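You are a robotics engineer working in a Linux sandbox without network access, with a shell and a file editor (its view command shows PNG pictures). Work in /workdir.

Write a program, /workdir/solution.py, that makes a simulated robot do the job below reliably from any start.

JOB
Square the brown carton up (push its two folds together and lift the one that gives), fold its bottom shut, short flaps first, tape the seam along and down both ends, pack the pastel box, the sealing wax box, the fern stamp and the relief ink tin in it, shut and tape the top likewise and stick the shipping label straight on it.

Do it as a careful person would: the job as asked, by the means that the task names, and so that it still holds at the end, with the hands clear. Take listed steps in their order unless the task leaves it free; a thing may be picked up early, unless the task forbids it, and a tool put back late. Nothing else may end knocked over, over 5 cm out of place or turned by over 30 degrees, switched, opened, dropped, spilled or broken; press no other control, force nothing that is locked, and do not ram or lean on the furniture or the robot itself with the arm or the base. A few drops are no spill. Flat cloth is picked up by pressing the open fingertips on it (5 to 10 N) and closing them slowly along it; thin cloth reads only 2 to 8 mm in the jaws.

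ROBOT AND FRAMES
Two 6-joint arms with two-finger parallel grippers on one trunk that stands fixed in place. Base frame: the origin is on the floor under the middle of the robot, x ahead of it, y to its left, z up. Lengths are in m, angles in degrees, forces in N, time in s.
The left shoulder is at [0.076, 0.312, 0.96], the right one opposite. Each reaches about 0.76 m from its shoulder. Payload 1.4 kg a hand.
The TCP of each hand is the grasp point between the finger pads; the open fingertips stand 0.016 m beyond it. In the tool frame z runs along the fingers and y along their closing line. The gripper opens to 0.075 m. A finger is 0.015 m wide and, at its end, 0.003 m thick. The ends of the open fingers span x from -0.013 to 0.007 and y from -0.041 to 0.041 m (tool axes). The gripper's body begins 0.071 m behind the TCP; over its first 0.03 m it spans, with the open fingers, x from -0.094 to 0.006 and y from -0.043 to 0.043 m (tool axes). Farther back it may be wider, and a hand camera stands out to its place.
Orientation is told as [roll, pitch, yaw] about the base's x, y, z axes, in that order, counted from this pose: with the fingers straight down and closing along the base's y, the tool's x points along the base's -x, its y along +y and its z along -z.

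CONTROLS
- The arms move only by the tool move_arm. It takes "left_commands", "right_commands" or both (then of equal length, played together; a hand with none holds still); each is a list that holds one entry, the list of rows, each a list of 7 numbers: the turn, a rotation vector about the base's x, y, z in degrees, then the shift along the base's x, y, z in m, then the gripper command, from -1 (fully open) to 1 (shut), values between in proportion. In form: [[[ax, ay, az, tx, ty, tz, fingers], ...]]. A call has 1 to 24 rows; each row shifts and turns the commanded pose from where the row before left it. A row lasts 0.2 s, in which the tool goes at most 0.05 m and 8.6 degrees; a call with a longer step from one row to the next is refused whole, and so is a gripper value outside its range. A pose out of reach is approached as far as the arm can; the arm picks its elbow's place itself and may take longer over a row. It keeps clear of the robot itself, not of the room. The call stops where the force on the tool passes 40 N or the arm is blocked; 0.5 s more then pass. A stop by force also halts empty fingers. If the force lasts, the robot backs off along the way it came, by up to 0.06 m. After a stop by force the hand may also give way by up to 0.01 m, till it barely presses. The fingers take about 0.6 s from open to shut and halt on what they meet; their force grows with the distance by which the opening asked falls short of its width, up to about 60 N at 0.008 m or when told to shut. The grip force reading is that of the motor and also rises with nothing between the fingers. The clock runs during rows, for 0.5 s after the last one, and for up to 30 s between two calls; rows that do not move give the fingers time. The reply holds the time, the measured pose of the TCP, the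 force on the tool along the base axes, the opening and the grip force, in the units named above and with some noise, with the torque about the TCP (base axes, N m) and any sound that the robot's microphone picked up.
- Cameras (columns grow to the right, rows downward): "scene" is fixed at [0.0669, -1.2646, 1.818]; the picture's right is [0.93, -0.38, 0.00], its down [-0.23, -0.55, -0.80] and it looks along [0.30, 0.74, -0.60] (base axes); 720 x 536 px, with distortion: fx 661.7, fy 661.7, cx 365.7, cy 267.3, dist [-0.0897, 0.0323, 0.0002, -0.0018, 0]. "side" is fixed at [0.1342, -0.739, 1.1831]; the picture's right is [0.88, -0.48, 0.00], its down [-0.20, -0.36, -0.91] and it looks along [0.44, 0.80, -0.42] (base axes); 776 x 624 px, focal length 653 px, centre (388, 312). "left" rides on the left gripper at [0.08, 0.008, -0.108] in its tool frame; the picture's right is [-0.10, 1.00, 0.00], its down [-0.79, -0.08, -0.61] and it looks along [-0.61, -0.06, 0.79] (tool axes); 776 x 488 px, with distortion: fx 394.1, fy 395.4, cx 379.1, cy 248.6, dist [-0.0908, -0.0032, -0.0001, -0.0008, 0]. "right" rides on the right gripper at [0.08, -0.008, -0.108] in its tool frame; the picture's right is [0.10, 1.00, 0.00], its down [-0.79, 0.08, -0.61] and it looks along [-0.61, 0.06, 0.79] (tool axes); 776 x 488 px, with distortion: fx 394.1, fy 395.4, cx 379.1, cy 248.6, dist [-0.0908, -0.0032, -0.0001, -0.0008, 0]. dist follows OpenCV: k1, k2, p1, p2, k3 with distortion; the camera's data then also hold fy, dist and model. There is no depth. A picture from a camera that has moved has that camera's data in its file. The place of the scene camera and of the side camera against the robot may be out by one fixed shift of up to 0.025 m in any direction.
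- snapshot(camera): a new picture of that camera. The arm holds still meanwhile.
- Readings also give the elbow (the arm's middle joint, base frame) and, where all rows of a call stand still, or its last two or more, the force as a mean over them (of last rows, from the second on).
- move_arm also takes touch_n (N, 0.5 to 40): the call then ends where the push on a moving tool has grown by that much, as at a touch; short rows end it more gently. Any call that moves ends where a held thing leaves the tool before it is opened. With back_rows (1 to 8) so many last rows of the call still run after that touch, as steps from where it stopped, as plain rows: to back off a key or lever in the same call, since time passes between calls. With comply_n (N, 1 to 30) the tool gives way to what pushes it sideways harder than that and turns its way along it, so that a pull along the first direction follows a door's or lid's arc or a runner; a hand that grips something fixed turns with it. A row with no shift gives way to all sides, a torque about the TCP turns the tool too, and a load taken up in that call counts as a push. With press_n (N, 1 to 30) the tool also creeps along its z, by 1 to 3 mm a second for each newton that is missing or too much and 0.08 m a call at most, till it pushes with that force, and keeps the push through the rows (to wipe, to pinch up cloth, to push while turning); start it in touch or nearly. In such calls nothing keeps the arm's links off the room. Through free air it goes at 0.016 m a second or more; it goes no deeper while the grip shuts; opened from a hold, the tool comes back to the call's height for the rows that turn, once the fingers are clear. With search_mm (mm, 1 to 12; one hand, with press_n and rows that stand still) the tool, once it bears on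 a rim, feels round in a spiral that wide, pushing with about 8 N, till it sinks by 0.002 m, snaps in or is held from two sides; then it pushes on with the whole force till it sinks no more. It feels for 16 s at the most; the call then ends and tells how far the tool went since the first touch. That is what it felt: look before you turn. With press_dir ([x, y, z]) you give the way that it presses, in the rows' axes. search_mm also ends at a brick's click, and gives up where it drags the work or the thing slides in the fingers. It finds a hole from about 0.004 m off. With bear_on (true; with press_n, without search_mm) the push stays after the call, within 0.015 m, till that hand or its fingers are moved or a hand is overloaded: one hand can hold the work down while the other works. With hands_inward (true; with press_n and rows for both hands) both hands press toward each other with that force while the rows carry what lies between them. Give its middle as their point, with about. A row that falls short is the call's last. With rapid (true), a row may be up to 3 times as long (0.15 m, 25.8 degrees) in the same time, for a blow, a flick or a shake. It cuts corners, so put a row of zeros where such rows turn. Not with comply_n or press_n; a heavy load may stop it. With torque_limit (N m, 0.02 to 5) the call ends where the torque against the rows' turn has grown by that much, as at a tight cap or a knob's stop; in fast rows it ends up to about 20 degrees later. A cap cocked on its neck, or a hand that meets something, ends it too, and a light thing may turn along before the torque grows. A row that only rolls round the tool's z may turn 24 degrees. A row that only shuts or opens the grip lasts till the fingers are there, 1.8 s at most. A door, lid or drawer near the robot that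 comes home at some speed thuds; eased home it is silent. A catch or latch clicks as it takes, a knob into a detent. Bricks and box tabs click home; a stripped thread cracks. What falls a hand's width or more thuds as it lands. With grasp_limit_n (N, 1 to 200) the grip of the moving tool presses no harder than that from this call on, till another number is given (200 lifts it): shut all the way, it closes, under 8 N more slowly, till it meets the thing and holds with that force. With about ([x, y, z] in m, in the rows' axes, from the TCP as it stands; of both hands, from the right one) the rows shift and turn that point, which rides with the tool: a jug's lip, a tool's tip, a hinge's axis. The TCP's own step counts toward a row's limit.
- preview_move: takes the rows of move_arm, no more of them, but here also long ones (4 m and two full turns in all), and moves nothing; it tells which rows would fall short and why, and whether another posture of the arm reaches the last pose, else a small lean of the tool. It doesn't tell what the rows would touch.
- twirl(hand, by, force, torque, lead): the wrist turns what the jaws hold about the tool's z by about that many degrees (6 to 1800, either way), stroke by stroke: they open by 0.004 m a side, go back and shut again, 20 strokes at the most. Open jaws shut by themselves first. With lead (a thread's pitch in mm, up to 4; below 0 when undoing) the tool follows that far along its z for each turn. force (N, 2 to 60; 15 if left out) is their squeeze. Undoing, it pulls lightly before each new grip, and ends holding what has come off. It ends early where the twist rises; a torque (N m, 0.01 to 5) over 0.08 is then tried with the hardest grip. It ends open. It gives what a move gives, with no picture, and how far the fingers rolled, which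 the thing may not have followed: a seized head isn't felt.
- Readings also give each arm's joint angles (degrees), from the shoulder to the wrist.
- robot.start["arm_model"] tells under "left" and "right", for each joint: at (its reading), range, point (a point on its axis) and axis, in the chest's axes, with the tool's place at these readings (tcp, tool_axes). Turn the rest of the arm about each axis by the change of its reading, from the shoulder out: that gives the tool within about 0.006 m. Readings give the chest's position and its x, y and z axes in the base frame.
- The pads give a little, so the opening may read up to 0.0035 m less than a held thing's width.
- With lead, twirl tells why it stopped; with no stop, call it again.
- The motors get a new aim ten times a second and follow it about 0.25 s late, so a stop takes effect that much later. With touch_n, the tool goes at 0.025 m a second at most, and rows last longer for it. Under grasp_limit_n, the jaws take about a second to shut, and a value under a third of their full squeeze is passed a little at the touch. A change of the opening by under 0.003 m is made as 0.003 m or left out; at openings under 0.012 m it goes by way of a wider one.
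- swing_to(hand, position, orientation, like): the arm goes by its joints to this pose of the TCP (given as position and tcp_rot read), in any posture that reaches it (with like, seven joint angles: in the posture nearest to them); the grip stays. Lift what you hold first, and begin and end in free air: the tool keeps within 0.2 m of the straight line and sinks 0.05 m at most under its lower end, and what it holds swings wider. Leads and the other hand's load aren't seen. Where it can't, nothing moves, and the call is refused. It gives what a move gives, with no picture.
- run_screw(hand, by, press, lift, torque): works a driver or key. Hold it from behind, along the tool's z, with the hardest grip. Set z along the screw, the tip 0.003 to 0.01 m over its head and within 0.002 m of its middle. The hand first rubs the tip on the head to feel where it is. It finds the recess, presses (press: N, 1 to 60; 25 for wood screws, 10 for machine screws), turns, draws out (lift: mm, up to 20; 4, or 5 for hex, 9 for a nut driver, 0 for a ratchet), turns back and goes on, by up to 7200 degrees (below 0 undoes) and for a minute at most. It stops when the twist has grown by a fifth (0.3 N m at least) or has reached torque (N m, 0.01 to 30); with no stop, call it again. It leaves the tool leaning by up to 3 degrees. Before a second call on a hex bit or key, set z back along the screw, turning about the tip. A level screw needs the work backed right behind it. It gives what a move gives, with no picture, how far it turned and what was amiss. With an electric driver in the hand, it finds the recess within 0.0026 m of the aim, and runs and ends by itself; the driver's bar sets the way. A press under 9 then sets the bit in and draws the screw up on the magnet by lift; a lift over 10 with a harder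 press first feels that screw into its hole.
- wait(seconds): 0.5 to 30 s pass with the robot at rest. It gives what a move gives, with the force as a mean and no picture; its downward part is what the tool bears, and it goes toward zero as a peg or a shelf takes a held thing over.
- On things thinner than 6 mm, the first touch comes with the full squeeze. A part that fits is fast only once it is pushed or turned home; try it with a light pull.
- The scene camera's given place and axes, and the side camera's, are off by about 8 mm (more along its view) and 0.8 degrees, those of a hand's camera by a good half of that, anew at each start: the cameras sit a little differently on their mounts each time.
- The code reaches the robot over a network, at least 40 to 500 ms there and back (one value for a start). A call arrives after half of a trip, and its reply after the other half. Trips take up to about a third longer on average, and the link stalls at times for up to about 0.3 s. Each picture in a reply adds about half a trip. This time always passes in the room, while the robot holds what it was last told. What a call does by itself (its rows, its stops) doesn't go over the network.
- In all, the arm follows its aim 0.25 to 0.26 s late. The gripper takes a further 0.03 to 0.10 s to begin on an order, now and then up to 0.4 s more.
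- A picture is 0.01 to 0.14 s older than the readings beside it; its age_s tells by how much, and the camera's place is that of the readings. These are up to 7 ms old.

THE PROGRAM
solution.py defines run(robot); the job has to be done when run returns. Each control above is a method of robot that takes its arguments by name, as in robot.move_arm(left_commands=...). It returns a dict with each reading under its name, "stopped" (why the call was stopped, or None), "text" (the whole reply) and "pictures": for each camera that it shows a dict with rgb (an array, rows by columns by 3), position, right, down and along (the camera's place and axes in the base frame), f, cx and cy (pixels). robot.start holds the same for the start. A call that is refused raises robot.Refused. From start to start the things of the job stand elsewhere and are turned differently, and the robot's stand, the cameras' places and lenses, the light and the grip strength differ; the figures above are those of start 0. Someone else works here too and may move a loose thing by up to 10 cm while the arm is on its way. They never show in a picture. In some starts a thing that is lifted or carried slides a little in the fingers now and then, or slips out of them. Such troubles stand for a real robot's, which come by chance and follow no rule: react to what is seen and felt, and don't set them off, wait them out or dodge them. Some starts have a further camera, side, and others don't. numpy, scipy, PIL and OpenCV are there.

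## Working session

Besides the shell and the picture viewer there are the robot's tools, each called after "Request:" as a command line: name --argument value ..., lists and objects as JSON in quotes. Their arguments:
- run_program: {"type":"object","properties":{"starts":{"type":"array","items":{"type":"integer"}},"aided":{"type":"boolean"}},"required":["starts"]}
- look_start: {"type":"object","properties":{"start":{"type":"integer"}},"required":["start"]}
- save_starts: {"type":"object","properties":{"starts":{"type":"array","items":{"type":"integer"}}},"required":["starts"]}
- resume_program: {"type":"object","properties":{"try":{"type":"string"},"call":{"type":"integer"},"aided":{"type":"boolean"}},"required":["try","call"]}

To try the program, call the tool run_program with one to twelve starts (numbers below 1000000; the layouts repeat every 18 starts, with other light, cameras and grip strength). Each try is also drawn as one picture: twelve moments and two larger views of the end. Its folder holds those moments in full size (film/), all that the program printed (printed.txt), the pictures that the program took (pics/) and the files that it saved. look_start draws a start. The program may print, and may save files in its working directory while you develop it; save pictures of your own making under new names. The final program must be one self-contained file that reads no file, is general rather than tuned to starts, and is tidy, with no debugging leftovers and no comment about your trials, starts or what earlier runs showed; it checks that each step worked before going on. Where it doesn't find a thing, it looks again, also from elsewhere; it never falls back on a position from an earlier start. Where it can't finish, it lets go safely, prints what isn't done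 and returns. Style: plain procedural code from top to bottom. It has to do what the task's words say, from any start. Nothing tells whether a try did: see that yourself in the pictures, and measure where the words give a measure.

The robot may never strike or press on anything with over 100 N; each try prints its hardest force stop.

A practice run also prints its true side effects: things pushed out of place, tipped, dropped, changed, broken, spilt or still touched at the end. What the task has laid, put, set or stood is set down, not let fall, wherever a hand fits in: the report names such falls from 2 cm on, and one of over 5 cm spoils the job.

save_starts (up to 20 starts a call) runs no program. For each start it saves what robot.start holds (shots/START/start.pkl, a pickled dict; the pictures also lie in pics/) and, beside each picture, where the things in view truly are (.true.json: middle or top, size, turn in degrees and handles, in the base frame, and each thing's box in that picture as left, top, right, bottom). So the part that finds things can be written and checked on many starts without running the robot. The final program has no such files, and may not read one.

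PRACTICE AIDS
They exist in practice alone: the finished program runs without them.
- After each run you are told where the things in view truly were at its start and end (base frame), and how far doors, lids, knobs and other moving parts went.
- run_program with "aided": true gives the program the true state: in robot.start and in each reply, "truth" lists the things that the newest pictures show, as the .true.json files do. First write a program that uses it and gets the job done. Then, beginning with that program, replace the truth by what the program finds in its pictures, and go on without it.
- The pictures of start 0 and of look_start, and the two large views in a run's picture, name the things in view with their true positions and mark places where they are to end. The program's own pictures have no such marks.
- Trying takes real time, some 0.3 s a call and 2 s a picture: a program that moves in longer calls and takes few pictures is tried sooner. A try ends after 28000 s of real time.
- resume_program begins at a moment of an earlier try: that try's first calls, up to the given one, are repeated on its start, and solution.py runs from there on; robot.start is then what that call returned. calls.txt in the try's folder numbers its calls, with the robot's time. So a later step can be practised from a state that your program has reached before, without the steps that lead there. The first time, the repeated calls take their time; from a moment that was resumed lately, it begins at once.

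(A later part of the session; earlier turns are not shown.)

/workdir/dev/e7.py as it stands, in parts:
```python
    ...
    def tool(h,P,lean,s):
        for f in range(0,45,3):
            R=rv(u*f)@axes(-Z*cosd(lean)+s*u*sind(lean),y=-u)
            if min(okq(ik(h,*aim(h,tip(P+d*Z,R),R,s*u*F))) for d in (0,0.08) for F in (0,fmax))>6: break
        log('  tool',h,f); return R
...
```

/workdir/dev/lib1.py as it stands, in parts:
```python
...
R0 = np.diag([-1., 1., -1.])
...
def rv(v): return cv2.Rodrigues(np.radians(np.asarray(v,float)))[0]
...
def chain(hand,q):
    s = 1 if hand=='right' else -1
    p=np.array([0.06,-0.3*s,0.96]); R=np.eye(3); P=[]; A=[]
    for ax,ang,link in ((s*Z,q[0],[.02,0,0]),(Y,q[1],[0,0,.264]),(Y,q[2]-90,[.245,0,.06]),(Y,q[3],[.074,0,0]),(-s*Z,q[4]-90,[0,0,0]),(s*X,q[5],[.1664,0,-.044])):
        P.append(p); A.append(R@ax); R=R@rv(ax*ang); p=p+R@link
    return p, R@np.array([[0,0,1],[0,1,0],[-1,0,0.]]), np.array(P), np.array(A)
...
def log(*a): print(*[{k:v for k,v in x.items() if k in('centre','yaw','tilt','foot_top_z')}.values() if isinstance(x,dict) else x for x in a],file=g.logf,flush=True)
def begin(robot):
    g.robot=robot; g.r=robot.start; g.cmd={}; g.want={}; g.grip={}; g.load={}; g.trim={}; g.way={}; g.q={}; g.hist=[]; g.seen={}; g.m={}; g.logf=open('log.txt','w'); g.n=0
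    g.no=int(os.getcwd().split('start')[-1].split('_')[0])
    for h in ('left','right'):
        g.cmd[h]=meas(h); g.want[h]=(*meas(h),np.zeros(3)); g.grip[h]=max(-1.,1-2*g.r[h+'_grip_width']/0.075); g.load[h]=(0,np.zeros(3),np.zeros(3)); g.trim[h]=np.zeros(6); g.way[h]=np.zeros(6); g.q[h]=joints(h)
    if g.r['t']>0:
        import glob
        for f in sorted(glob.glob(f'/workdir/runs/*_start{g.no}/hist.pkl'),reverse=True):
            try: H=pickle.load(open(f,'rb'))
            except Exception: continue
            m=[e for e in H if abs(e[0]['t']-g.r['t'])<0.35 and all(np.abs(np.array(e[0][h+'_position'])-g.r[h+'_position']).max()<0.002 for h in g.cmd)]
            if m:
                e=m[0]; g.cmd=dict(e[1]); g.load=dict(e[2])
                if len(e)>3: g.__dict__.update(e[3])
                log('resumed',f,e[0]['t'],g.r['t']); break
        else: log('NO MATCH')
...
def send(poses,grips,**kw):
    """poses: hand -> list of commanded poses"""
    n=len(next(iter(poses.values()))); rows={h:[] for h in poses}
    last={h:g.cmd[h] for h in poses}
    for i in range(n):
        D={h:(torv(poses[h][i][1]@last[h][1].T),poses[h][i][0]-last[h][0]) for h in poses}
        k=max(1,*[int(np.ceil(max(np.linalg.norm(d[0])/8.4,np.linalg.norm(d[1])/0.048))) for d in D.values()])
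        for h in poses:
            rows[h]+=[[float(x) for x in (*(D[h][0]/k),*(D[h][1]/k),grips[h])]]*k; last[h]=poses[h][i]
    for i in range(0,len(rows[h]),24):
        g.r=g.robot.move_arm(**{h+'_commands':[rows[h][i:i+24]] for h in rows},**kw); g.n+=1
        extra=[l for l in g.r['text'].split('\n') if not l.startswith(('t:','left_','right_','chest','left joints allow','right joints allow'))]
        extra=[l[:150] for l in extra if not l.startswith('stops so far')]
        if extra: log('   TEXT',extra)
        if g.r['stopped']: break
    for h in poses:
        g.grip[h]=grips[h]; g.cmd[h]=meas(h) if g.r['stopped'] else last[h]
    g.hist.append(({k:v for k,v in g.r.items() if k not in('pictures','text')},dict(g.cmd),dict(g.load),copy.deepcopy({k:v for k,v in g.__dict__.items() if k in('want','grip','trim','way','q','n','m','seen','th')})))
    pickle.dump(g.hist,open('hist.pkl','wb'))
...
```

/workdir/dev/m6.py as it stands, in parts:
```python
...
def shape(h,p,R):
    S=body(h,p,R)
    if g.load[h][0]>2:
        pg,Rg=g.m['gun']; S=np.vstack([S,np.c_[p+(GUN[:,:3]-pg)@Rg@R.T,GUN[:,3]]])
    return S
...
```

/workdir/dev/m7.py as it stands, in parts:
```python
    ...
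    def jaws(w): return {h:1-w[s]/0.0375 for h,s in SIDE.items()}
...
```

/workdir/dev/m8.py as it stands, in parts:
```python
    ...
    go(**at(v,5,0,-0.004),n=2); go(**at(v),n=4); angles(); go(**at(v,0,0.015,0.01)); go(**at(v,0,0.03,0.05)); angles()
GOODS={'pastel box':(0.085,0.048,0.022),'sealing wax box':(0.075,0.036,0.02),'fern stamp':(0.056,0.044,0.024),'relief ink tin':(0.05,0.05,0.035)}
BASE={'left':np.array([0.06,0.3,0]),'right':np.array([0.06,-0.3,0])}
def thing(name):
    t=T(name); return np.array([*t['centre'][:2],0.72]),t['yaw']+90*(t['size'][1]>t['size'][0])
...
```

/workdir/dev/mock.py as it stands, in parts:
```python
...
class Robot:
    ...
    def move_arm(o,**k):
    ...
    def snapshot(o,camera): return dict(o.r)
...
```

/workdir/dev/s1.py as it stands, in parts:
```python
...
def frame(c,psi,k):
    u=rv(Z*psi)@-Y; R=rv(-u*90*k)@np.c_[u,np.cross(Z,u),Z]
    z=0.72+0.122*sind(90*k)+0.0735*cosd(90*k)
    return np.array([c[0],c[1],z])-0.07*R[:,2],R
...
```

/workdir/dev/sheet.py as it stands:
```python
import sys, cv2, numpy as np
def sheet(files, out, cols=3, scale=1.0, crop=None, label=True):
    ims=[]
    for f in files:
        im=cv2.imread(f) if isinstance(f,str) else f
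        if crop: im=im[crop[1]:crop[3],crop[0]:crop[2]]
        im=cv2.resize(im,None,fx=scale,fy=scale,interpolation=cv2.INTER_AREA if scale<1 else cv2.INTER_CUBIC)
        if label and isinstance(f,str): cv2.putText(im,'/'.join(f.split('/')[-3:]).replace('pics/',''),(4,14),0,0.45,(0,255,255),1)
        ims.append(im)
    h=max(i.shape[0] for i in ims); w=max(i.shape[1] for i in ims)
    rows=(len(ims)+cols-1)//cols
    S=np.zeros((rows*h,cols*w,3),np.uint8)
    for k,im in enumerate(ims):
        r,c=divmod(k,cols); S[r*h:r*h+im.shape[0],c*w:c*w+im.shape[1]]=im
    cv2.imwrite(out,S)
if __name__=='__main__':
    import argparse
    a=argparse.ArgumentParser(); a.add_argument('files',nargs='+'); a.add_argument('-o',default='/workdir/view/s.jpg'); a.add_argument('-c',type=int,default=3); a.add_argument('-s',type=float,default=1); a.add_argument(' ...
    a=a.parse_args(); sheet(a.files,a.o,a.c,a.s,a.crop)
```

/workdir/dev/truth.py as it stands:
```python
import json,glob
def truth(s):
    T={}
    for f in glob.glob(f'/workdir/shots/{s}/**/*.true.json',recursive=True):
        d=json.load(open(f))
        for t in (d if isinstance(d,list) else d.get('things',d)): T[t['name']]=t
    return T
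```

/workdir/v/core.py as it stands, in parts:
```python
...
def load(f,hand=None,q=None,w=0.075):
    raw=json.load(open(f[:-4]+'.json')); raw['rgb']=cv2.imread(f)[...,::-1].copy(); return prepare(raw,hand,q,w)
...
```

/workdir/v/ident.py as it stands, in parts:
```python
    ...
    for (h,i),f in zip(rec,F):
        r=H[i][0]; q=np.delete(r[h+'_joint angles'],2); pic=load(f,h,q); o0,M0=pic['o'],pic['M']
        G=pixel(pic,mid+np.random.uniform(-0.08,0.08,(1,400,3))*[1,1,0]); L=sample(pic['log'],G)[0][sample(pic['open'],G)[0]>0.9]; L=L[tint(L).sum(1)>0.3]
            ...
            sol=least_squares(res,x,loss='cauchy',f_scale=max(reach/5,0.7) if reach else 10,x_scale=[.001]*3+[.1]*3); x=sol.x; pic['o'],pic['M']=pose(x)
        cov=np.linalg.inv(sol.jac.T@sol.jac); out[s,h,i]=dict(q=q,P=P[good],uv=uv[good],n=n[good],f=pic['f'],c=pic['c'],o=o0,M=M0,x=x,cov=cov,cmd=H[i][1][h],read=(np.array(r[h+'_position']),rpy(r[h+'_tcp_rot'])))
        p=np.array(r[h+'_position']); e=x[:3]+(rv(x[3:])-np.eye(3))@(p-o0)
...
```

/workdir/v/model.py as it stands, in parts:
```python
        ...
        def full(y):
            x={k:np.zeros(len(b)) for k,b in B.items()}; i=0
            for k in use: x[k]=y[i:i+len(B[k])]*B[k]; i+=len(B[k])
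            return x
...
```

```bash
mkdir -p /workdir/p && cd /workdir/p && cat > 1_motion.py <<'E'
"""Makes up a carton, packs it, tapes it shut and labels it, with two soft arms.

Lengths are in m, angles in degrees, forces in N.  A pose is (position, rotation matrix) and may carry a
third entry, the force that the hand is to exert.  A spot is (x, y, yaw) on the table.  Most helpers take
stacks of their arguments too, so that many candidates can be rated at once.
"""
import itertools
from types import SimpleNamespace

import cv2
import numpy as np
from scipy.optimize import least_squares
from scipy.spatial.transform import Rotation

X, Y, Z = np.eye(3)
ZERO = np.zeros(3)
TABLE = 0.72
SIDE = {"left": 1, "right": -1}
OTHER = {"left": "right", "right": "left"}
g = SimpleNamespace()  # the robot, its last reply and all that is known of the scene


class Trouble(Exception):
    """A step did not work."""


# ---------------------------------------------------------------- geometry

SKEW = np.array([np.cross(np.eye(3), axis).ravel() for axis in np.eye(3)])
DOWN = np.diag([-1.0, 1.0, -1.0])


def sind(a):
    return np.sin(np.radians(a))


def cosd(a):
    return np.cos(np.radians(a))


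def wrap(a, period=360):
    return (a + period / 2) % period - period / 2


def norm(v):
    return np.linalg.norm(v, axis=-1)


def unit(v):
    return v / norm(v)[..., None]


def azimuth(v):
    return np.degrees(np.arctan2(v[..., 1], v[..., 0]))


def rot(v):
    """Rotation matrix of a rotation vector."""
    v = np.radians(v)
    a, k = norm(v)[..., None, None] / np.pi, (v @ SKEW).reshape(v.shape[:-1] + (3, 3))
    return np.eye(3) + np.sinc(a) * k + 0.5 * np.sinc(a / 2) ** 2 * k @ k


def about(axis, angle):
    return rot(np.multiply.outer(angle, axis))


def rotvec(R):
    return Rotation.from_matrix(R).as_rotvec(degrees=True)


def apply(R, v):
    return (R @ np.asarray(v, float)[..., None])[..., 0]


def axes(z, y):
    z = unit(z)
    y = unit(y - z * (y @ z))
    return np.c_[np.cross(y, z), y, z]


def leaning(heading, lean, roll=0):
    """The tool pointing toward a heading, leaning from the vertical; roll 0 has the camera underneath."""
    return about(Z, heading) @ about(-Y, lean) @ DOWN @ about(-Z, roll)


def with_point(P, R, point=(0, 0, 0.016), push=ZERO):
    """The pose that brings a point of the tool, as a rule the fingertips, to P."""
    return P - apply(R, point), R, push


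def origin(spot):
    return np.asarray(spot) * [1, 1, 0] + TABLE * Z


def place(spot, pose):
    """A pose given in the frame of a spot, in the base frame."""
    T = about(Z, np.asarray(spot)[..., 2])
    return origin(spot) + apply(T, pose[0]), T @ pose[1], apply(T, pose[2] if len(pose) > 2 else ZERO)


def at(spot, point):
    return origin(spot) + apply(about(Z, np.asarray(spot)[..., 2]), point)


def within(spot, P):
    return (P - origin(spot)) @ about(Z, spot[2])


def block(spot, middle, half):
    """A solid, (middle, axes, half sizes), that stands square in the frame of a spot."""
    return at(spot, middle), about(Z, spot[2]), np.array(half)


def distance(P, solids):
    """Signed distance of points from the nearest solid."""
    best = np.full(P.shape[:-1], 1.0)
    for middle, R, half in solids:
        d = np.abs((P - middle) @ R) - half
        best = np.minimum(best, norm(np.maximum(d, 0)) + np.minimum(d.max(-1), 0))
    return best


# ---------------------------------------------------------------- the arms

LOW = np.array([-148, -88, 44, -88, 2, -118.0])
HIGH = np.array([173, 118, 175, 88, 178, 118.0])
STIFFNESS = np.array([80, 80, 80, 10, 10, 10.0])  # N m per radian
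FRICTION = np.array([0.25, 0.85, 0.5, 0.62, 0.52, 0.4])  # how far each joint trails its aim
EMPTY = (0, ZERO, 0.014 * Z)  # a hand's load: weight, centre of gravity, working point
HAND_BALLS = np.array([
    (0, 0, 0.006, 0.01), (-0.008, 0, -0.015, 0.018), (-0.022, 0, -0.04, 0.03), (-0.07, 0, -0.065, 0.03),
    (-0.02, 0.02, -0.08, 0.03), (-0.02, -0.02, -0.08, 0.03), (-0.068, 0.02, -0.085, 0.03),
    (-0.068, -0.02, -0.085, 0.03), (-0.044, 0, -0.125, 0.035), (-0.044, 0, -0.166, 0.04),
    (0.03, 0, -0.118, 0.015), (0.085, 0.012, -0.113, 0.022), (0.085, -0.012, -0.113, 0.022)])
TRUNK = [(np.array([0.02, 0, 0.86]), np.eye(3), np.array([0.1, 0.38, 0.05])),
         (np.array([-0.02, 0, 1.0]), np.eye(3), np.array([0.06, 0.06, 0.6]))]


def shoulder(hand):
    return np.array([0.06, 0.3 * SIDE[hand], 0.96])


def inverse(hand, p, R):
    """Joint angles of the ideal arm for a pose."""
    s, z = -SIDE[hand], R[..., 2]
    wrist = p - 0.1664 * z - 0.044 * R[..., 0] - shoulder(hand)
    out = unit(wrist * [1, 1, 0])
    swing = np.arcsin(np.clip(out[..., 0] * z[..., 1] - out[..., 1] * z[..., 0], -1, 1))
    pitch = np.arctan2(-z[..., 2], (z * out).sum(-1))
    under = -np.sin(pitch)[..., None] * out - np.cos(pitch)[..., None] * Z
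    roll = np.arctan2(-(R[..., 1] * under).sum(-1), (R[..., 0] * under).sum(-1))
    r = norm(wrist[..., :2]) - 0.074 * np.cos(pitch) - 0.02
    h = wrist[..., 2] + 0.074 * np.sin(pitch)
    upper, fore = 0.264, np.hypot(0.245, 0.06)
    bend = np.arccos(np.clip((r * r + h * h - upper ** 2 - fore ** 2) / (2 * upper * fore), -1, 1))
    q2 = np.arctan2(r, h) - np.arctan2(fore * np.sin(bend), upper + fore * np.cos(bend))
    q3 = bend + np.arctan2(0.06, 0.245)
    q = [s * np.radians(azimuth(out)), q2, q3, pitch - q2 - q3 + np.pi / 2, np.pi / 2 - s * swing, s * roll]
    return np.degrees(np.stack(q, -1))


def forward(hand, q):
    """Pose of the ideal arm's tool, and the place and the axis of each joint."""
    s = -SIDE[hand]
    spins = np.array([s * Z, Y, Y, Y, -s * Z, s * X])
    links = [(0.02, 0, 0), (0, 0, 0.264), (0.245, 0, 0.06), (0.074, 0, 0), ZERO, (0.1664, 0, -0.044)]
    turns = rot(spins * (q - [0, 0, 90, 0, 90, 0])[..., None])
    p, R, places, pins = shoulder(hand) + 0 * q[..., :3], np.eye(3), [], []
    for i in range(6):
        R = R @ turns[..., i, :, :]
        places.append(p)
        pins.append(R @ spins[i])
        p = p + R @ links[i]
    return p, R @ np.c_[-Z, Y, X], np.stack(places, -2), np.stack(pins, -2)


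def joint_error(arm, q, weight=0):
    """True less read joint angles: fixed offsets, and the give of three joints under the arm's weight."""
    slope = q[..., 1] + q[..., 2] - 90
    wrist = (1.3 + 0.24 * weight) * cosd(slope + q[..., 3])
    elbow = wrist + (20 + weight) * (0.245 * cosd(slope) + 0.06 * sind(slope))
    upper = elbow + (32 + weight) * 0.264 * sind(q[..., 1])
    return arm["offset"] + np.stack([upper - 8, elbow - 5, wrist], -1) * arm["give"] @ np.eye(6)[1:4]


def joints_for(hand, p, R, *_):
    """What the joints read when the tool is truly at a pose."""
    arm = g.arm[hand]
    q = inverse(hand, p - arm["shift"], R)
    return q - joint_error(arm, q - arm["offset"], g.load[hand][0])


def pose_of(hand, q):
    """The tool's true pose when the joints read q."""
    p, R, _, _ = forward(hand, q + joint_error(g.arm[hand], q, g.load[hand][0]))
    return p + g.arm[hand]["shift"], R


def slack(q):
    """Degrees left to the nearest joint limit."""
    return np.minimum((q - LOW) * [1, 1, 0.7, 1, 1, 1], HIGH - q).min(-1)


def ease(hand, pose):
    return slack(joints_for(hand, *pose))


def read_pose(hand):
    R = Rotation.from_euler("xyz", g.reply[hand + "_tcp_rot"], degrees=True).as_matrix()
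    return np.array(g.reply[hand + "_position"]), R @ DOWN


def joints(hand):
    return inverse(hand, *read_pose(hand))


def measured(hand):
    return pose_of(hand, joints(hand))


def point_of(hand, point=(0, 0, 0.016)):
    p, R = measured(hand)
    return p + R @ point


def opening(hand):
    return g.reply[hand + "_grip_width"]


def lever(hand, q, point):
    """Joint torques per newton of force at a point of the tool."""
    p, R, places, pins = forward(hand, q)
    return np.cross(pins, p + R @ point - places)


def force(hand):
    """The force that the hand exerts at its working point, reckoned from how far the joints give."""
    q = joints(hand)
    weight, middle, point = g.load[hand]
    give = np.radians(inverse(hand, *g.command[hand]) - q - 0.7 * FRICTION * g.way[hand])
    torque = give * STIFFNESS - weight * lever(hand, q, middle)[:, 2]
    trust = 1 / (FRICTION * STIFFNESS)
    return np.linalg.lstsq(lever(hand, q, point) * trust[:, None], torque * trust, rcond=None)[0]


def balls(hand, p, R, *_):
    """The arm, the hand and what it carries as balls: their middles and their radii."""
    arm, held = g.arm[hand], np.vstack([HAND_BALLS, g.carried[hand]])
    places = forward(hand, inverse(hand, p - arm["shift"], R))[2] + arm["shift"]
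    share = np.maximum(0, 1 - np.abs(np.linspace(1, 3, 11)[:, None] - np.arange(6)))
    middles = [share @ places, p[..., None, :] + held[:, :3] @ np.swapaxes(R, -1, -2)]
    return np.concatenate(middles, -2), np.r_[np.full(11, 0.045), held[:, 3]]


def clearance(hand, pose, solids, other=None):
    """Least gap between an arm and the solids, the trunk and the balls of the other arm."""
    P, r = balls(hand, *pose)
    gap = (distance(P, solids) - r).min(-1)
    gap = np.minimum(gap, (distance(P[..., 5:, :], TRUNK) - r[5:]).min(-1))
    if other is not None:
        apart = norm(P[..., :, None, :] - other[0][..., None, :, :]) - r[:, None] - other[1]
        gap = np.minimum(gap, apart.min((-1, -2)))
    return gap


# ---------------------------------------------------------------- moving

def aim(hand, p, R, push):
    """The command under which the soft arm comes to a pose and pushes there with a force."""
    q = joints_for(hand, p, R)
    weight, middle, point = g.load[hand]
    g.way[hand] = np.clip(g.way[hand] + (q - g.q[hand]) / 0.12, -1, 1)
    g.trim[hand] = g.trim[hand] * np.exp(-np.abs(q - g.q[hand]).max() / 15)
    g.q[hand] = q
    torque = weight * lever(hand, q, middle)[:, 2] + lever(hand, q, point) @ push
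    q = q + np.degrees(torque / STIFFNESS) + g.trim[hand] + FRICTION * g.way[hand]
    return forward(hand, np.clip(q, LOW + [1, 1, -6, 1, 1, 1], HIGH - 1))[:2]


def send(commands, **options):
    """Plays lists of commanded poses, one list a hand."""
    rows = {hand: [] for hand in commands}
    for poses in zip(*commands.values()):
        steps = [np.r_[rotvec(R @ g.command[hand][1].T), p - g.command[hand][0]]
                 for hand, (p, R) in zip(commands, poses)]
        parts = 1 + int(max(max(norm(step[:3]) / 8.4, norm(step[3:]) / 0.048) for step in steps))
        for hand, step, pose in zip(commands, steps, poses):
            rows[hand] += [[*map(float, step / parts), float(1 - g.jaws[hand] / 0.0375)]] * parts
            g.command[hand] = pose
    for i in range(0, len(rows[hand]), 24):
        g.reply = g.robot.move_arm(**{hand + "_commands": [rows[hand][i:i + 24]] for hand in rows}, **options)
        if g.reply["stopped"]:
            for hand in rows:
                g.command[hand], g.want[hand] = read_pose(hand), (*measured(hand), ZERO)
            raise Trouble("an arm was stopped: " + str(g.reply["stopped"]))
        g.astray |= {hand for hand in rows if hand + " hand out of reach" in g.reply["text"]}


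def go(left=None, right=None, step=0.04, turn=7.0, rows=1, by_joints=False, jaws=None, **options):
    """Moves one hand or both through a pose or a list of poses, with the jaws at the given openings."""
    paths = {hand: path if isinstance(path, list) else [path]
             for hand, path in (("left", left), ("right", right)) if path is not None}
    for hand in jaws or {}:
        paths.setdefault(hand, [g.want[hand]] * max(map(len, paths.values()), default=1))
    if min(ease(hand, pose) for hand in paths for pose in paths[hand]) < -6:
        raise Trouble("a pose is out of reach")
    g.jaws.update(jaws or {})
    commands = {hand: [] for hand in paths}
    for goals in zip(*paths.values()):
        legs = [(hand, g.want[hand], (*goal, ZERO)[:3]) for hand, goal in zip(paths, goals)]
        count = max(max(norm(rotvec(b[1] @ a[1].T)) / turn, norm(b[0] - a[0]) / step) for _, a, b in legs)
        count = max(rows, int(np.ceil(count - 1e-6)))
        for hand, a, b in legs:
            spin, qa, qb = rotvec(b[1] @ a[1].T), joints_for(hand, *a), joints_for(hand, *b)
            for s in np.arange(1, count + 1) / count:
                straight = a[0] + s * (b[0] - a[0]), rot(s * spin) @ a[1]
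                pose = pose_of(hand, qa + s * (qb - qa)) if by_joints else straight
                commands[hand].append(aim(hand, *pose, a[2] + s * (b[2] - a[2])))
            g.want[hand] = b
    send(commands, **options)


def settle(*hands, within=0.002):
    """Trims the aim of hands in free air till they are where they should be."""
    for _ in range(3):
        off = [hand for hand in hands if norm(measured(hand)[0] - g.want[hand][0]) > within]
        if not off:
            return
        for hand in off:
            error = g.q[hand] - joints(hand)
            large = np.abs(error) > 0.1
            g.trim[hand] = g.trim[hand] + large * np.where(error * g.way[hand] > 0, error, error / 2)
            g.way[hand] = np.where(large, np.sign(error), g.way[hand])
        go(**{hand: g.want[hand] for hand in off})


def rejoin(hand):
    """After a row has fallen short, the commanded pose is unknown: this sets it anew, in free air."""
    p, R = g.command[hand]
    try:
        angles = Rotation.from_matrix(R @ DOWN).as_euler("xyz", degrees=True)
        g.reply = g.robot.swing_to(hand=hand, position=p.tolist(), orientation=angles.tolist(),
                                   like=list(g.reply[hand + "_joint angles"]))
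        g.astray.discard(hand)
    except g.robot.Refused:
        pass


def route(hand, goal, solids, other):
    """The safest way by the joints to a pose: (gap that it lacks, poses on the way)."""
    ends = joints_for(hand, *g.want[hand]), joints_for(hand, *goal)
    lifts = np.array(sorted(itertools.product((0, 6, 12, 20, 30, 42), repeat=2), key=sum))
    corners = np.repeat([np.repeat(ends, 2, 0)], len(lifts), 0)
    corners[:, 1:3, 1] -= lifts
    times = np.r_[np.linspace(0, 1, 7), np.linspace(1, 2, 24), np.linspace(2, 3, 7)]
    p, R = pose_of(hand, np.maximum(0, 1 - np.abs(times[:, None] - np.arange(4))) @ corners)
    gap = clearance(hand, (p, R), solids, other)
    need = np.minimum(gap[0, 0] + 0.15 * norm(p - p[0, 0]), gap[0, -1] + 0.15 * norm(p - p[0, -1])) - 0.004
    lack = np.maximum(np.minimum(need, 0.04) - gap, 0).max(1)
    best = np.argmin(lack + 1e-5 * lifts.sum(1))
    return lack[best], [pose_of(hand, q) for q in corners[best, 1:3]] + [goal]


def travel(jaws=None, **goals):
    """Takes hands to poses through free air, over all that stands on the table, one after the other."""
    solids = surroundings() + carton_solids()
    plans = []
    for order in itertools.permutations(goals):
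        poses, ways = dict(g.want), []
        for hand in order:
            ways.append((hand, *route(hand, goals[hand], solids, balls(OTHER[hand], *poses[OTHER[hand]]))))
            poses[hand] = goals[hand]
        plans.append(ways)
    for hand, _, path in min(plans, key=lambda ways: max(way[1] for way in ways)):
        go(**{hand: path[:1]}, by_joints=True)
        go(**{hand: path[1:]}, by_joints=True, jaws={hand: (jaws or g.jaws).get(hand, g.jaws[hand])})
        if hand in g.astray:
            rejoin(hand)


def begin(robot):
    g.robot, g.reply, g.astray = robot, robot.start, set()
    g.arm = {hand: {"offset": np.zeros(6), "give": np.array([0.1, 0.15, 0.15]), "shift": ZERO,
                    "mount": np.zeros(6)} for hand in SIDE}
    g.load, g.carried = dict.fromkeys(SIDE, EMPTY), dict.fromkeys(SIDE, np.zeros((0, 4)))
    g.command = {hand: read_pose(hand) for hand in SIDE}
    g.want = {hand: (*measured(hand), ZERO) for hand in SIDE}
    g.q, g.jaws = {hand: joints(hand) for hand in SIDE}, dict.fromkeys(SIDE, 0.075)
    g.way, g.trim = dict.fromkeys(SIDE, np.zeros(6)), dict.fromkeys(SIDE, np.zeros(6))
    g.scene_error, g.tint = np.zeros(6), {}
    g.table = g.board = g.carton = g.gun = g.feeder = None
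    g.goods = {}

E
cd ..; python3 - <<'E'
import sys,pickle,numpy as np,time
sys.path.insert(0,'dev'); import lib1
exec(open('p/1_motion.py').read())
class R_: start=pickle.load(open('shots/0/start.pkl','rb'))
begin(R_)
for h in SIDE:
    q=np.array([20,30,90,40,70,30.]); a=lib1.chain(h,q); b=forward(h,q); print([np.abs(x-y).max().round(9) for x,y in zip(a,b)],inverse(h,*b[:2]), joints_for(h,*pose_of(h,q)))
print(np.abs(lib1.rv([10,20,30])-rot([10,20,30])).max(), np.abs(leaning(10,20,30)-lib1.rv(Z*10)@lib1.rv(-Y*20)@lib1.R0@lib1.rv(-Z*30)).max())
t=time.time(); r=route('left',(np.array([0.4,0.1,0.8]),leaning(-40,30)),[block((0.4,0.3,0),(0,0,0.1),(0.05,0.05,0.1))],balls('right',*g.want['right'])); print(time.time()-t,r[0])
E
```

```text
[np.float64(0.0), np.float64(0.0), np.float64(0.0), np.float64(0.0)] [20. 30. 90. 40. 70. 30.] [20.    29.999 90.002 40.001 70.    30.   ]
[np.float64(0.0), np.float64(0.0), np.float64(0.0), np.float64(0.0)] [20. 30. 90. 40. 70. 30.] [20.    29.999 90.002 40.001 70.    30.   ]
1.1102230246251565e-16 1.1102230246251565e-16
0.24015545845031738 0.0
```

```bash
cd /workdir/p && cat > 2_vision.py <<'E'

# ---------------------------------------------------------------- the things

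LONG, SHORT, CARD = 0.105, 0.07, 0.0035  # half the carton's length and width between creases; its card
LONG_CREASE, SHORT_CREASE, FLAP = 0.0507, 0.0467, 0.0712  # creases from the carton's middle; flap length
TUBE, BODY = LONG_CREASE + FLAP, 0.0535  # half the carton's height with flaps out, and with flaps shut
LYING = {"bottom": -X, "top": X}
GOODS = {"relief ink tin": (0.05, 0.05, 0.035), "pastel box": (0.085, 0.048, 0.022),
         "sealing wax box": (0.075, 0.036, 0.02), "fern stamp": (0.056, 0.044, 0.024)}


def carton_solids(carton=None):
    """Walls and flaps of the carton.  Its spot is under its middle, with its y along the long walls.

    "up" names the end that is up, or is None if it lies with its top end toward the spot's x; "square" is
    the angle between its walls; "flaps" has the angles of the short and the long flaps of either end.
    """
    carton = carton or g.carton
    if carton is None:
        return []
    square, up = carton["square"], carton["up"]
    slant = np.array([cosd(square), 0, sind(square)])
    across = np.cross(slant, Y)
    if up is None:
        frame, height = np.c_[-Y, X, Z], CARD + SHORT * sind(square)
    else:
        frame = np.c_[-Y, -Z, X] if up == "bottom" else np.c_[-Y, Z, -X]
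        height = BODY if carton["flaps"]["top" if up == "bottom" else "bottom"][1] > 45 else TUBE
    middle, R = at(carton["spot"], height * Z), about(Z, carton["spot"][2]) @ frame
    solids = []
    for centre, along, out, is_long in ((-SHORT * slant, X, -Z, 1), (SHORT * slant, -X, Z, 1),
                                        (LONG * X, slant, -across, 0), (-LONG * X, -slant, across, 0)):
        centre = centre + CARD / 2 * out
        length, crease = (LONG, LONG_CREASE) if is_long else (SHORT, SHORT_CREASE)
        solids.append((centre, np.c_[along, Y, out], (length, crease, CARD / 2)))
        for end, way in (("bottom", -Y), ("top", Y)):
            angle = carton["flaps"][end][is_long]
            flap = way * cosd(angle) - out * sind(angle)
            solids.append((centre + crease * way + FLAP / 2 * flap, np.c_[along, flap, np.cross(along, flap)],
                           (length - CARD, FLAP / 2, CARD / 2)))
    return [(middle + R @ centre, R @ frame, np.array(half)) for centre, frame, half in solids]


def surroundings(but=()):
    """All that stands on the table besides the carton, and the table, as solids."""
    solids = [block(np.zeros(3), (0.5, 0, -0.5), (1, 1.5, 0.5))]
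    if g.board is not None:
        tilt = about(Z, g.board[2]) @ about(Y, 18)
        solids.append((origin(g.board) + tilt @ [0.1, 0, 0.17], tilt, np.array([0.1, 1, 0.2])))
    if g.feeder is not None and "feeder" not in but:
        solids.append(block(g.feeder, (0.03, 0, 0.038), (0.075, 0.06, 0.038)))
    if g.gun is not None and "gun" not in but:
        solids += [block(g.gun, (0.065, 0, 0.023), (0.065, 0.012, 0.023)),
                   block(g.gun, (0.22, 0.015, 0.03), (0.088, 0.064, 0.03))]
    for name, spot in g.goods.items():
        if name not in but:
            solids.append(block(spot, GOODS[name] * Z / 2, np.array(GOODS[name]) / 2))
    return solids


# ---------------------------------------------------------------- seeing

def camera_pose(picture, arm=None, error=None):
    """Where a picture was truly taken from: the camera's place, and its right, down and along as columns."""
    hand, (place_told, axes_told) = picture["hand"], picture["told"]
    if hand is None:
        error = g.scene_error if error is None else error
        return place_told + error[:3], rot(error[3:]) @ axes_told
    arm, q = arm or g.arm[hand], picture["q"]
    p, R, _, _ = forward(hand, q + joint_error(arm, q, picture["weight"]) - 0.1 * picture["way"])
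    return p + arm["shift"] + R @ (place_told + arm["mount"][:3]), R @ rot(arm["mount"][3:]) @ axes_told


def pixel(picture, P, pose=None):
    eye, R = pose or picture["pose"]
    d = (P - eye) @ R
    return picture["centre"] + picture["f"] * d[..., :2] / np.maximum(d[..., 2:], 0.01)


def sample(image, uv):
    grid = uv.reshape(-1, uv.shape[-2], 2).astype(np.float32)
    rows = [cv2.remap(image, grid[i:i + 30000], None, cv2.INTER_LINEAR) for i in range(0, len(grid), 30000)]
    return np.concatenate(rows).reshape(uv.shape[:-1] + image.shape[2:])


def finger_solid(width, side):
    """Corners of a finger's hull in the tool frame."""
    return np.array([(x, side * (width / 2 + y), z) for x, y, z in (
        (0.009, -0.002, 0.018), (-0.013, -0.002, 0.018), (0.009, 0.006, 0.018), (-0.013, 0.006, 0.018),
        (0.009, -0.002, -0.06), (0.009, 0.03, -0.055), (-0.094, -0.002, -0.06), (-0.094, 0.024, -0.06))])


def develop(raw, camera):
    """A picture without distortion, in logarithms, with a mask of what the robot itself leaves open."""
    hand = camera if camera in SIDE else None
    f = raw["f"] * (0.92 if hand else 1)
    lens = np.array([[raw["f"], 0, raw["cx"]], [0, raw.get("fy", raw["f"]), raw["cy"]], [0, 0, 1.0]])
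    ideal = np.array([[f, 0, raw["cx"]], [0, f, raw["cy"]], [0, 0, 1.0]])
    rgb = cv2.undistort(np.maximum(raw["rgb"], 1), lens, np.array(raw.get("dist", [0] * 5), float), None, ideal)
    told = np.array(raw["position"], float), np.c_[raw["right"], raw["down"], raw["along"]]
    picture = {"camera": camera, "hand": hand, "f": f, "centre": ideal[:2, 2], "told": told,
               "log": cv2.GaussianBlur(np.log(rgb.astype(np.float32) + 10), (0, 0), 0.7)}
    hidden = cv2.dilate((rgb.max(2) == 0).astype(np.uint8), np.ones((9, 9)))
    if hand:
        p, R = read_pose(hand)
        picture.update(told=((told[0] - p) @ R, R.T @ told[1]), q=joints(hand), way=g.way[hand],
                       weight=g.load[hand][0], width=opening(hand))
        rail = np.array(list(itertools.product((-0.094, 0.009), (-0.06, 0.06), (-0.066, -0.09))))
        for corners in (finger_solid(opening(hand), 1), finger_solid(opening(hand), -1), rail):
            uv = pixel(picture, corners, picture["told"])
            cv2.fillConvexPoly(hidden, cv2.convexHull(uv.astype(np.int32)), 1)
    picture["pose"] = camera_pose(picture)
    for other in set(SIDE) - {hand}:
        P, radii = balls(other, *measured(other))
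        depths = (P - picture["pose"][0]) @ picture["pose"][1][:, 2]
        for uv, depth, radius in zip(pixel(picture, P), depths, radii):
            if depth > 0.1:
                cv2.circle(hidden, (int(uv[0]), int(uv[1])), int(f * (radius + 0.008) / depth), 1, -1)
    picture["open"] = 1 - hidden.astype(np.float32)
    return picture


def shoot(camera):
    g.reply = {**g.reply, **g.robot.snapshot(camera=camera)}
    return develop(g.reply["pictures"][camera], camera)


def grid(spot, half, cell, height=0):
    """Points of a level raster around a spot; rows run along its x, columns along its y."""
    x, y = (np.arange(-round(h / cell), round(h / cell) + 1) * cell for h in half)
    return at(spot, np.stack(np.broadcast_arrays(x[:, None], y, height), -1))


def seen(picture, P):
    """Colour at points, and whether they are in sight."""
    uv = pixel(picture, P)
    return sample(picture["log"], uv), sample(picture["open"], uv) > 0.9


def tint(colour):
    return np.stack([colour[..., 0] - colour[..., 1], colour[..., 1] - colour[..., 2]], -1)


def like(colour, model, spread=(0.13, 0.22), darker=0.7):
    """How much colours look like a model colour that may lie in shade, from 0 to 1."""
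    shade = np.minimum(colour.mean(-1) - model.mean() + darker, 0) / 0.4
    return np.exp(-(((tint(colour) - tint(model)) / spread) ** 2).sum(-1) - shade ** 2).astype(np.float32)


def is_blue(colour):
    return (colour[..., 2] - colour[..., 0] > 0.27) & (colour[..., 1] > colour[..., 0]) & (colour[..., 2] > 4.1)


def crosses(eye, P, solids):
    """Whether the lines of sight through points meet a solid."""
    met = np.zeros(len(P), bool)
    for middle, R, half in solids:
        start, ray = (eye - middle) @ R, (P - eye) @ R + 1e-12
        a, b = (-half - start) / ray, (half - start) / ray
        met |= np.minimum(a, b).max(1) < np.maximum(a, b).min(1)
    return met


def outline(solids, eye, step=0.008):
    """Points on the solids' outline as seen from an eye: places, outward normals, numbers of their solids."""
    found = []
    for number, (middle, R, half) in enumerate(solids):
        view = (eye - middle) @ R
        for k, a, b in itertools.product(range(3), (1, -1), (1, -1)):
            i, j = (k + 1) % 3, (k + 2) % 3
            if (a * view[i] > half[i]) != (b * view[j] > half[j]) and half[k] > step / 2:
                edge = a * half[i] * R[:, i] + b * half[j] * R[:, j]
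                normal = unit(np.cross(R[:, k], middle + edge - eye))
                for t in np.linspace(-half[k], half[k], int(2 * half[k] / step) + 2)[1:-1]:
                    found.append(np.r_[middle + edge + t * R[:, k], normal * np.sign(normal @ edge), number])
    P, N, numbers = np.split(np.array(found), (3, 6), 1)
    outer = ~np.any([crosses(eye, P + d * N, solids) for d in (0.0005, 0.005, 0.009)], 0)
    return P[outer], N[outer], numbers[outer, 0].astype(int)


def flatten(picture, P, N):
    """Outline points and their normals in the picture."""
    uv = pixel(picture, P)
    n = unit((pixel(picture, P + 0.001 * np.cross(N, P - picture["pose"][0])) - uv)[:, ::-1] * [1, -1] + 1e-9)
    return uv, n * np.sign(((pixel(picture, P + 0.001 * N) - uv) * n).sum(1))[:, None]


def edges(picture, inside, P, N, reach):
    """Seeks each outline point's edge along its normal: (found, in sight, pixels, normals).

    inside tells for each pixel how much it looks like the thing.
    """
    uv, n = flatten(picture, P, N)
    t = np.arange(-reach - 5, reach + 5.1, 0.5)
    line, aside = uv[:, None] + t[:, None] * n[:, None], n[:, None, ::-1] * [1, -1]
    colour = np.mean([sample(picture["log"], line + s * aside) for s in (-1.5, 0, 1.5)], 0)
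    own, free = sample(inside, line), sample(picture["open"], line)
    change = colour[:, 12:-8] - colour[:, 8:-12]
    contrast = norm(tint(change)) + 0.25 * np.abs(change.mean(2))
    score = contrast * np.maximum(own[:, 2:-18], own[:, 5:-15]) * (1 - 0.8 * own[:, 18:-2])
    score *= np.minimum(free[:, :-20], free[:, 20:]) * np.exp(-(t[10:-10] / (1.5 * reach)) ** 2)
    peak = score.argmax(1)
    near = contrast * (np.abs(np.arange(score.shape[1]) - peak[:, None]) <= 4)
    weight = np.maximum(near - near.max(1, keepdims=True) / 2, 0) + 1e-9
    found = (score.max(1) > 0.03) & (peak > 0) & (peak < score.shape[1] - 1)
    in_sight = free[:, len(t) // 2 - 10:len(t) // 2 + 11].min(1) > 0.9
    return found, in_sight, uv + (weight @ t[10:-10] / weight.sum(1))[:, None] * n, n


def viewpoints(hand, target, near, far, solids, count=1500):
    """Safe poses from which a hand's camera has a target above the fingertips: poses, joints, eyes."""
    heading, lean, roll, away = np.random.default_rng(0).uniform((-150, 0, -115, near), (150, 58, 115, far),
                                                                 (count, 4)).T
    sight = leaning(heading, lean, roll)
    eye, R = target - away[:, None] * sight[..., 2], sight @ about(Y, 23.5)
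    p = eye - R @ [0.08, 0, -0.108]
    q = joints_for(hand, p, R)
    gap = clearance(hand, (p, R), solids, balls(OTHER[hand], *g.want[OTHER[hand]]))
    good = (slack(q) > 9) & (gap > 0.05)
    return p[good], R[good], q[good], eye[good]


def park(*hands):
    """Draws hands back toward their shoulders, out of the scene camera's way."""
    eye = np.array(g.robot.start["pictures"]["scene"]["position"])
    sight = eye + np.linspace(0.3, 1, 30)[:, None] * ([0.44, -0.08, 0.8] - eye)
    goals = {}
    for hand in hands:
        heading = SIDE[hand] * np.arange(0, 71, 10.0)
        p, R = shoulder(hand) + apply(about(Z, heading), [0.21, 0, 0.03]), leaning(heading, 5)
        gap = norm(balls(hand, p, R)[0][:, :, None] - sight).min((1, 2))
        gap = np.minimum(np.minimum(gap, 0.3), 5 * clearance(hand, (p, R), surroundings()))
        best = np.argmax(gap - 0.0005 * np.abs(heading))
        goals[hand] = p[best], R[best]
    travel(**goals, jaws=dict.fromkeys(hands, 0.075))


# ---------------------------------------------------------------- first look round

def find_table(pictures):
    """The blue table: a spot at the right end of its front edge, with x across it."""
    P = grid(np.array([0.5, -0.1, 0]), (0.45, 0.8), 0.005)
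    blue = np.any([is_blue(colour) & visible for colour, visible in (seen(p, P) for p in pictures)], 0)
    P = P[cv2.morphologyEx(blue.astype(np.uint8), cv2.MORPH_OPEN, np.ones((4, 4))) > 0]
    if len(P) < 1500:
        raise Trouble("the table is not in sight")
    fits = []
    for yaw in np.arange(-60, 60, 0.5):
        depth, along, _ = (P @ about(Z, yaw)).T
        front = np.percentile(depth, 0.4)
        near = depth < front + 0.025
        fits.append((near.sum() * (front > 0.05), yaw, front, np.percentile(along[depth < front + 0.4], 0.2)))
    _, yaw, front, right = max(fits)
    return np.r_[(about(Z, yaw) @ [front - 0.003, right, 0])[:2], yaw]


def find_flat_carton(picture):
    """Finds the flat carton as a card-coloured oblong on the table; learns the card's colour."""
    best = (0,)
    for yaw in g.table[2] + np.arange(-45, 46, 3):
        P = grid(np.r_[at(g.table, (0.2, 0.45, 0))[:2], yaw], (0.42, 0.56), 0.005, 0.01)
        colour, visible = seen(picture, P)
        card = like(colour, np.log([180, 145, 105]), (0.25, 0.3), 0.9) * (within(g.table, P)[..., 0] > -0.01)
        card = np.where(visible, card - 0.3 - is_blue(colour), 0).astype(np.float32)
        score = 2 * cv2.boxFilter(card, -1, (70, 49), normalize=False)
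        score -= cv2.boxFilter(card, -1, (76, 55), normalize=False)
        i, j = np.unravel_index(score[28:-28, 38:-38].argmax(), (len(P) - 56, P.shape[1] - 76))
        best = max(best, (score[i + 28, j + 38], *P[i + 28, j + 38, :2], yaw))
    if best[0] < 700:
        raise Trouble("the flat carton is not in sight")
    return np.array(best[1:])

E
cd ../v; cat > lib.py <<'E'
import sys,pickle,glob,json,time,os
sys.path.insert(0,'/workdir/dev')
from truth import truth
from sheet import sheet
for f in sorted(glob.glob('/workdir/p/[1-8]*.py')): exec(compile(open(f).read(),f,'exec'))
np.set_printoptions(precision=3,suppress=True,linewidth=170)
def start(s):
    class R_: start=pickle.load(open(f'/workdir/shots/{s}/start.pkl','rb'))
    begin(R_); return R_.start
def bgr(L): return np.clip(np.exp(L)-10,0,255).astype(np.uint8)[...,::-1].copy()
def dots(im,uv,col,r=1):
    for p in np.reshape(uv,(-1,2)): cv2.circle(im,tuple(int(round(x*8)) for x in np.clip(p,-999,3000)),int(8*r),col,-1,cv2.LINE_AA,3)
    return im
E
cat > t1.py <<'E'
from lib import *
for s in range(18):
    r=start(s); t0=time.time(); pic=develop(r['pictures']['scene'],'scene'); g.table=find_table([pic]); c=find_flat_carton(pic); t=truth(s)['brown carton']
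    m=np.array(t['centre'])+0.07*about(Z,t['yaw'])@X
    print(s,g.table,(origin(g.table)@about(Z,g.table[2]))[:2],((c[:2]-m[:2])*1000).round(),c[2]-t['yaw']-90,round(time.time()-t0,1))
E
python3 t1.py
```

```text
0 [ 0.369 -0.504 -1.   ] [ 0.378 -0.497] [ 9. 33.] -1.0 1.2Traceback (most recent call last):
  File "/workdir/v/t1.py", line 3, in <module>
    r=start(s); t0=time.time(); pic=develop(r['pictures']['scene'],'scene'); g.table=find_table([pic]); c=find_flat_carton(pic); t=truth(s)['brown carton']
                                                                                     ~~~~~~~~~~^^^^^^^
  File "/workdir/p/2_vision.py", line 246, in find_table
    raise Trouble("the table is not in sight")
lib.Trouble: the table is not in sight
```

```bash
cd /workdir/v; cat > t0.py <<'E'
from lib import *
for s in range(18):
    r=start(s); out=[]
    t=truth(s)['brown carton']; m=np.array(t['centre'])+0.07*about(Z,t['yaw'])@X
    for cam in ('scene','right'):
        pic=develop(r['pictures'][cam],cam)
        c,v=seen(pic,grid(np.r_[m[:2],t['yaw']],(0.12,0.08),0.01)); card=np.median(c[v],0) if v.any() else ZERO
        c,v=seen(pic,grid(np.r_[m[:2],t['yaw']],(0.24,0.18),0.01)); v[3:-3,3:-3]=0; c=c[v]; k=c[:,2]-c[:,0]; tab=np.median(c[k>np.percentile(k,60)],0) if v.any() else ZERO
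        out+=['card',tint(card).round(2),card.mean().round(1),'tab',tint(tab).round(2),tab.mean().round(1)]
    print(s,*out)
E
python3 t0.py
```

```text
0 card [0.21 0.4 ] 5.0 tab [-0.18 -0.12] 4.8 card [0.2  0.35] 4.8 tab [-0.22 -0.2 ] 4.5
1 card [0.36 0.39] 4.9 tab [ 0.   -0.11] 4.5 card [0.25 0.36] 4.8 tab [-0.17 -0.19] 4.6
2 card [0.23 0.38] 4.9 tab [-0.14 -0.13] 4.7 card [0.29 0.42] 4.8 tab [-0.13 -0.13] 4.6
3 card [0.18 0.27] 4.7 tab [-0.22 -0.24] 4.5 card [0.18 0.27] 4.9 tab [-0.24 -0.27] 4.6
4 card [0.2  0.29] 4.7 tab [-0.24 -0.25] 4.6 card [0.18 0.31] 4.9 tab [-0.25 -0.24] 4.7
5 card [0.18 0.25] 4.9 tab [-0.22 -0.27] 4.7 card [0.21 0.25] 4.7 tab [-0.24 -0.31] 4.4
6 card [0.27 0.37] 4.6 tab [-0.12 -0.15] 4.7 card [0.24 0.39] 4.6 tab [-0.19 -0.15] 4.6
7 card [0.19 0.32] 4.8 tab [-0.21 -0.2 ] 4.6 card [0.17 0.29] 4.9 tab [-0.24 -0.24] 4.7
8 card [0.19 0.26] 5.1 tab [-0.17 -0.21] 4.9 card [0.2 0.3] 5.0 tab [-0.22 -0.25] 4.6
9 card [0.23 0.34] 4.7 tab [-0.19 -0.2 ] 4.7 card [0.25 0.31] 4.7 tab [-0.2  -0.24] 4.6
10 card [0.21 0.37] 4.8 tab [-0.2  -0.16] 4.5 card [0.21 0.37] 4.9 tab [-0.21 -0.18] 4.6
11 card [0.19 0.28] 4.6 tab [-0.26 -0.28] 4.5 card [0.23 0.31] 4.8 tab [-0.24 -0.25] 4.7
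12 card [0.19 0.31] 4.9 tab [-0.18 -0.21] 4.6 card [0.22 0.35] 4.8 tab [-0.2  -0.19] 4.4
13 card [0.18 0.33] 4.8 tab [-0.27 -0.23] 4.4 card [0.16 0.32] 4.6 tab [-0.27 -0.24] 4.3
14 card [0.24 0.33] 4.8 tab [-0.14 -0.19] 4.6 card [0.22 0.33] 5.0 tab [-0.2 -0.2] 4.7
15 card [0.18 0.31] 4.9 tab [-0.21 -0.2 ] 4.6 card [0.19 0.31] 4.8 tab [-0.26 -0.24] 4.5
16 card [0.23 0.34] 4.8 tab [-0.18 -0.19] 4.6 card [0.2  0.33] 4.9 tab [-0.23 -0.22] 4.6
17 card [0.2  0.33] 4.9 tab [-0.25 -0.23] 4.7 card [0.2  0.33] 4.9 tab [-0.22 -0.21] 4.7
```

```bash
cd /workdir/p; python3 - <<'E'
s=open('2_vision.py').read()
s=s.replace('''    picture["open"] = 1 - hidden.astype(np.float32)
    return picture
''','''    picture["open"] = 1 - hidden.astype(np.float32)
    if camera not in g.cast:
        colour, visible = seen(picture, grid(np.array([0.48, -0.1, 0]), (0.25, 0.45), 0.005))
        colour = colour[visible & (colour[..., 2] > 4.2)]
        blueness = colour[:, 2] - colour[:, 0]
        g.cast[camera] = np.median(colour[blueness > np.percentile(blueness, 70)], 0) - BLUE
    picture["log"] -= g.cast[camera].astype(np.float32)
    return picture
''')
s=s.replace('''    """A picture without distortion, in logarithms, with a mask of what the robot itself leaves open."""''','''    """A picture without distortion, in logarithms, with a mask of what the robot itself leaves open.

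    A camera's colour cast is taken from the blue table in its first picture.
    """''')
s=s.replace('''LYING = {"bottom": -X, "top": X}
''','''BLUE, BROWN = np.array([4.39, 4.6, 4.81]), np.array([5.06, 4.86, 4.54])  # table and card, as log RGB
''')
s=s.replace('''    return (colour[..., 2] - colour[..., 0] > 0.27) & (colour[..., 1] > colour[..., 0]) & (colour[..., 2] > 4.1)''','''    return (colour[..., 2] - colour[..., 0] > 0.22) & (colour[..., 1] > colour[..., 0] + 0.05) & (colour[..., 2] > 4.3)''')
s=s.replace("like(colour, np.log([180, 145, 105]), (0.25, 0.3), 0.9)","like(colour, BROWN)").replace("; learns the card's colour","")
open('2_vision.py','w').write(s)
s=open('1_motion.py').read().replace("g.scene_error, g.tint = np.zeros(6), {}","g.scene_error, g.cast = np.zeros(6), {}"); open('1_motion.py','w').write(s)
E
cd ../v; python3 t1.py
```

```text
0 [ 0.37  -0.507 -0.5  ] [ 0.375 -0.504] [13. 34.] -0.5 1.3
1 [ 0.29  -0.569 -0.5  ] [ 0.295 -0.567] [36. 29.] 1.5 1.2
2 [ 0.377 -0.671  1.   ] [ 0.365 -0.677] [13. 32.] 2.0 1.4
3 [ 0.389 -0.741  1.   ] [ 0.376 -0.748] [20.  6.] 1.0 1.3
4 [ 0.188 -0.624 -2.   ] [ 0.21  -0.617] [ -8. -17.] 1.0 1.3
5 [ 0.267 -0.52   0.   ] [ 0.267 -0.52 ] [ 3. 20.] 0.0 1.4
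6 [ 0.272 -0.555  0.   ] [ 0.272 -0.555] [ 11. -16.] 1.0 1.4
7 [ 0.287 -0.635  0.   ] [ 0.287 -0.635] [-22.   7.] 0.0 1.4
8 [ 0.297 -0.545  0.   ] [ 0.297 -0.545] [-13.  -2.] 0.0 1.4
9 [ 0.22  -0.606  1.   ] [ 0.209 -0.61 ] [ 3. 25.] -1.0 1.4
10 [ 0.251 -0.517 -0.5  ] [ 0.255 -0.515] [-4. 38.] 0.5 1.5
11 [ 0.221 -0.629  2.   ] [ 0.199 -0.637] [ 4. 26.] 1.0 1.2
12 [ 0.294 -0.678  0.5  ] [ 0.288 -0.68 ] [32. 21.] -0.5 1.4
13 [ -0.032  -0.258 -45.   ] [ 0.16  -0.205] [-31. -50.] 4.0 1.2
14 [ 0.323 -0.504 -0.5  ] [ 0.328 -0.501] [20. 46.] 1.5 1.3
15 [ 0.187 -0.612  0.   ] [ 0.187 -0.612] [-27.  22.] 0.0 1.3
16 [ 0.207 -0.65   0.   ] [ 0.207 -0.65 ] [-6.  6.] 0.0 1.4
17 [  0.08   -0.055 -45.   ] [0.096 0.018] [ 1. 18.] 1.0 1.3
```

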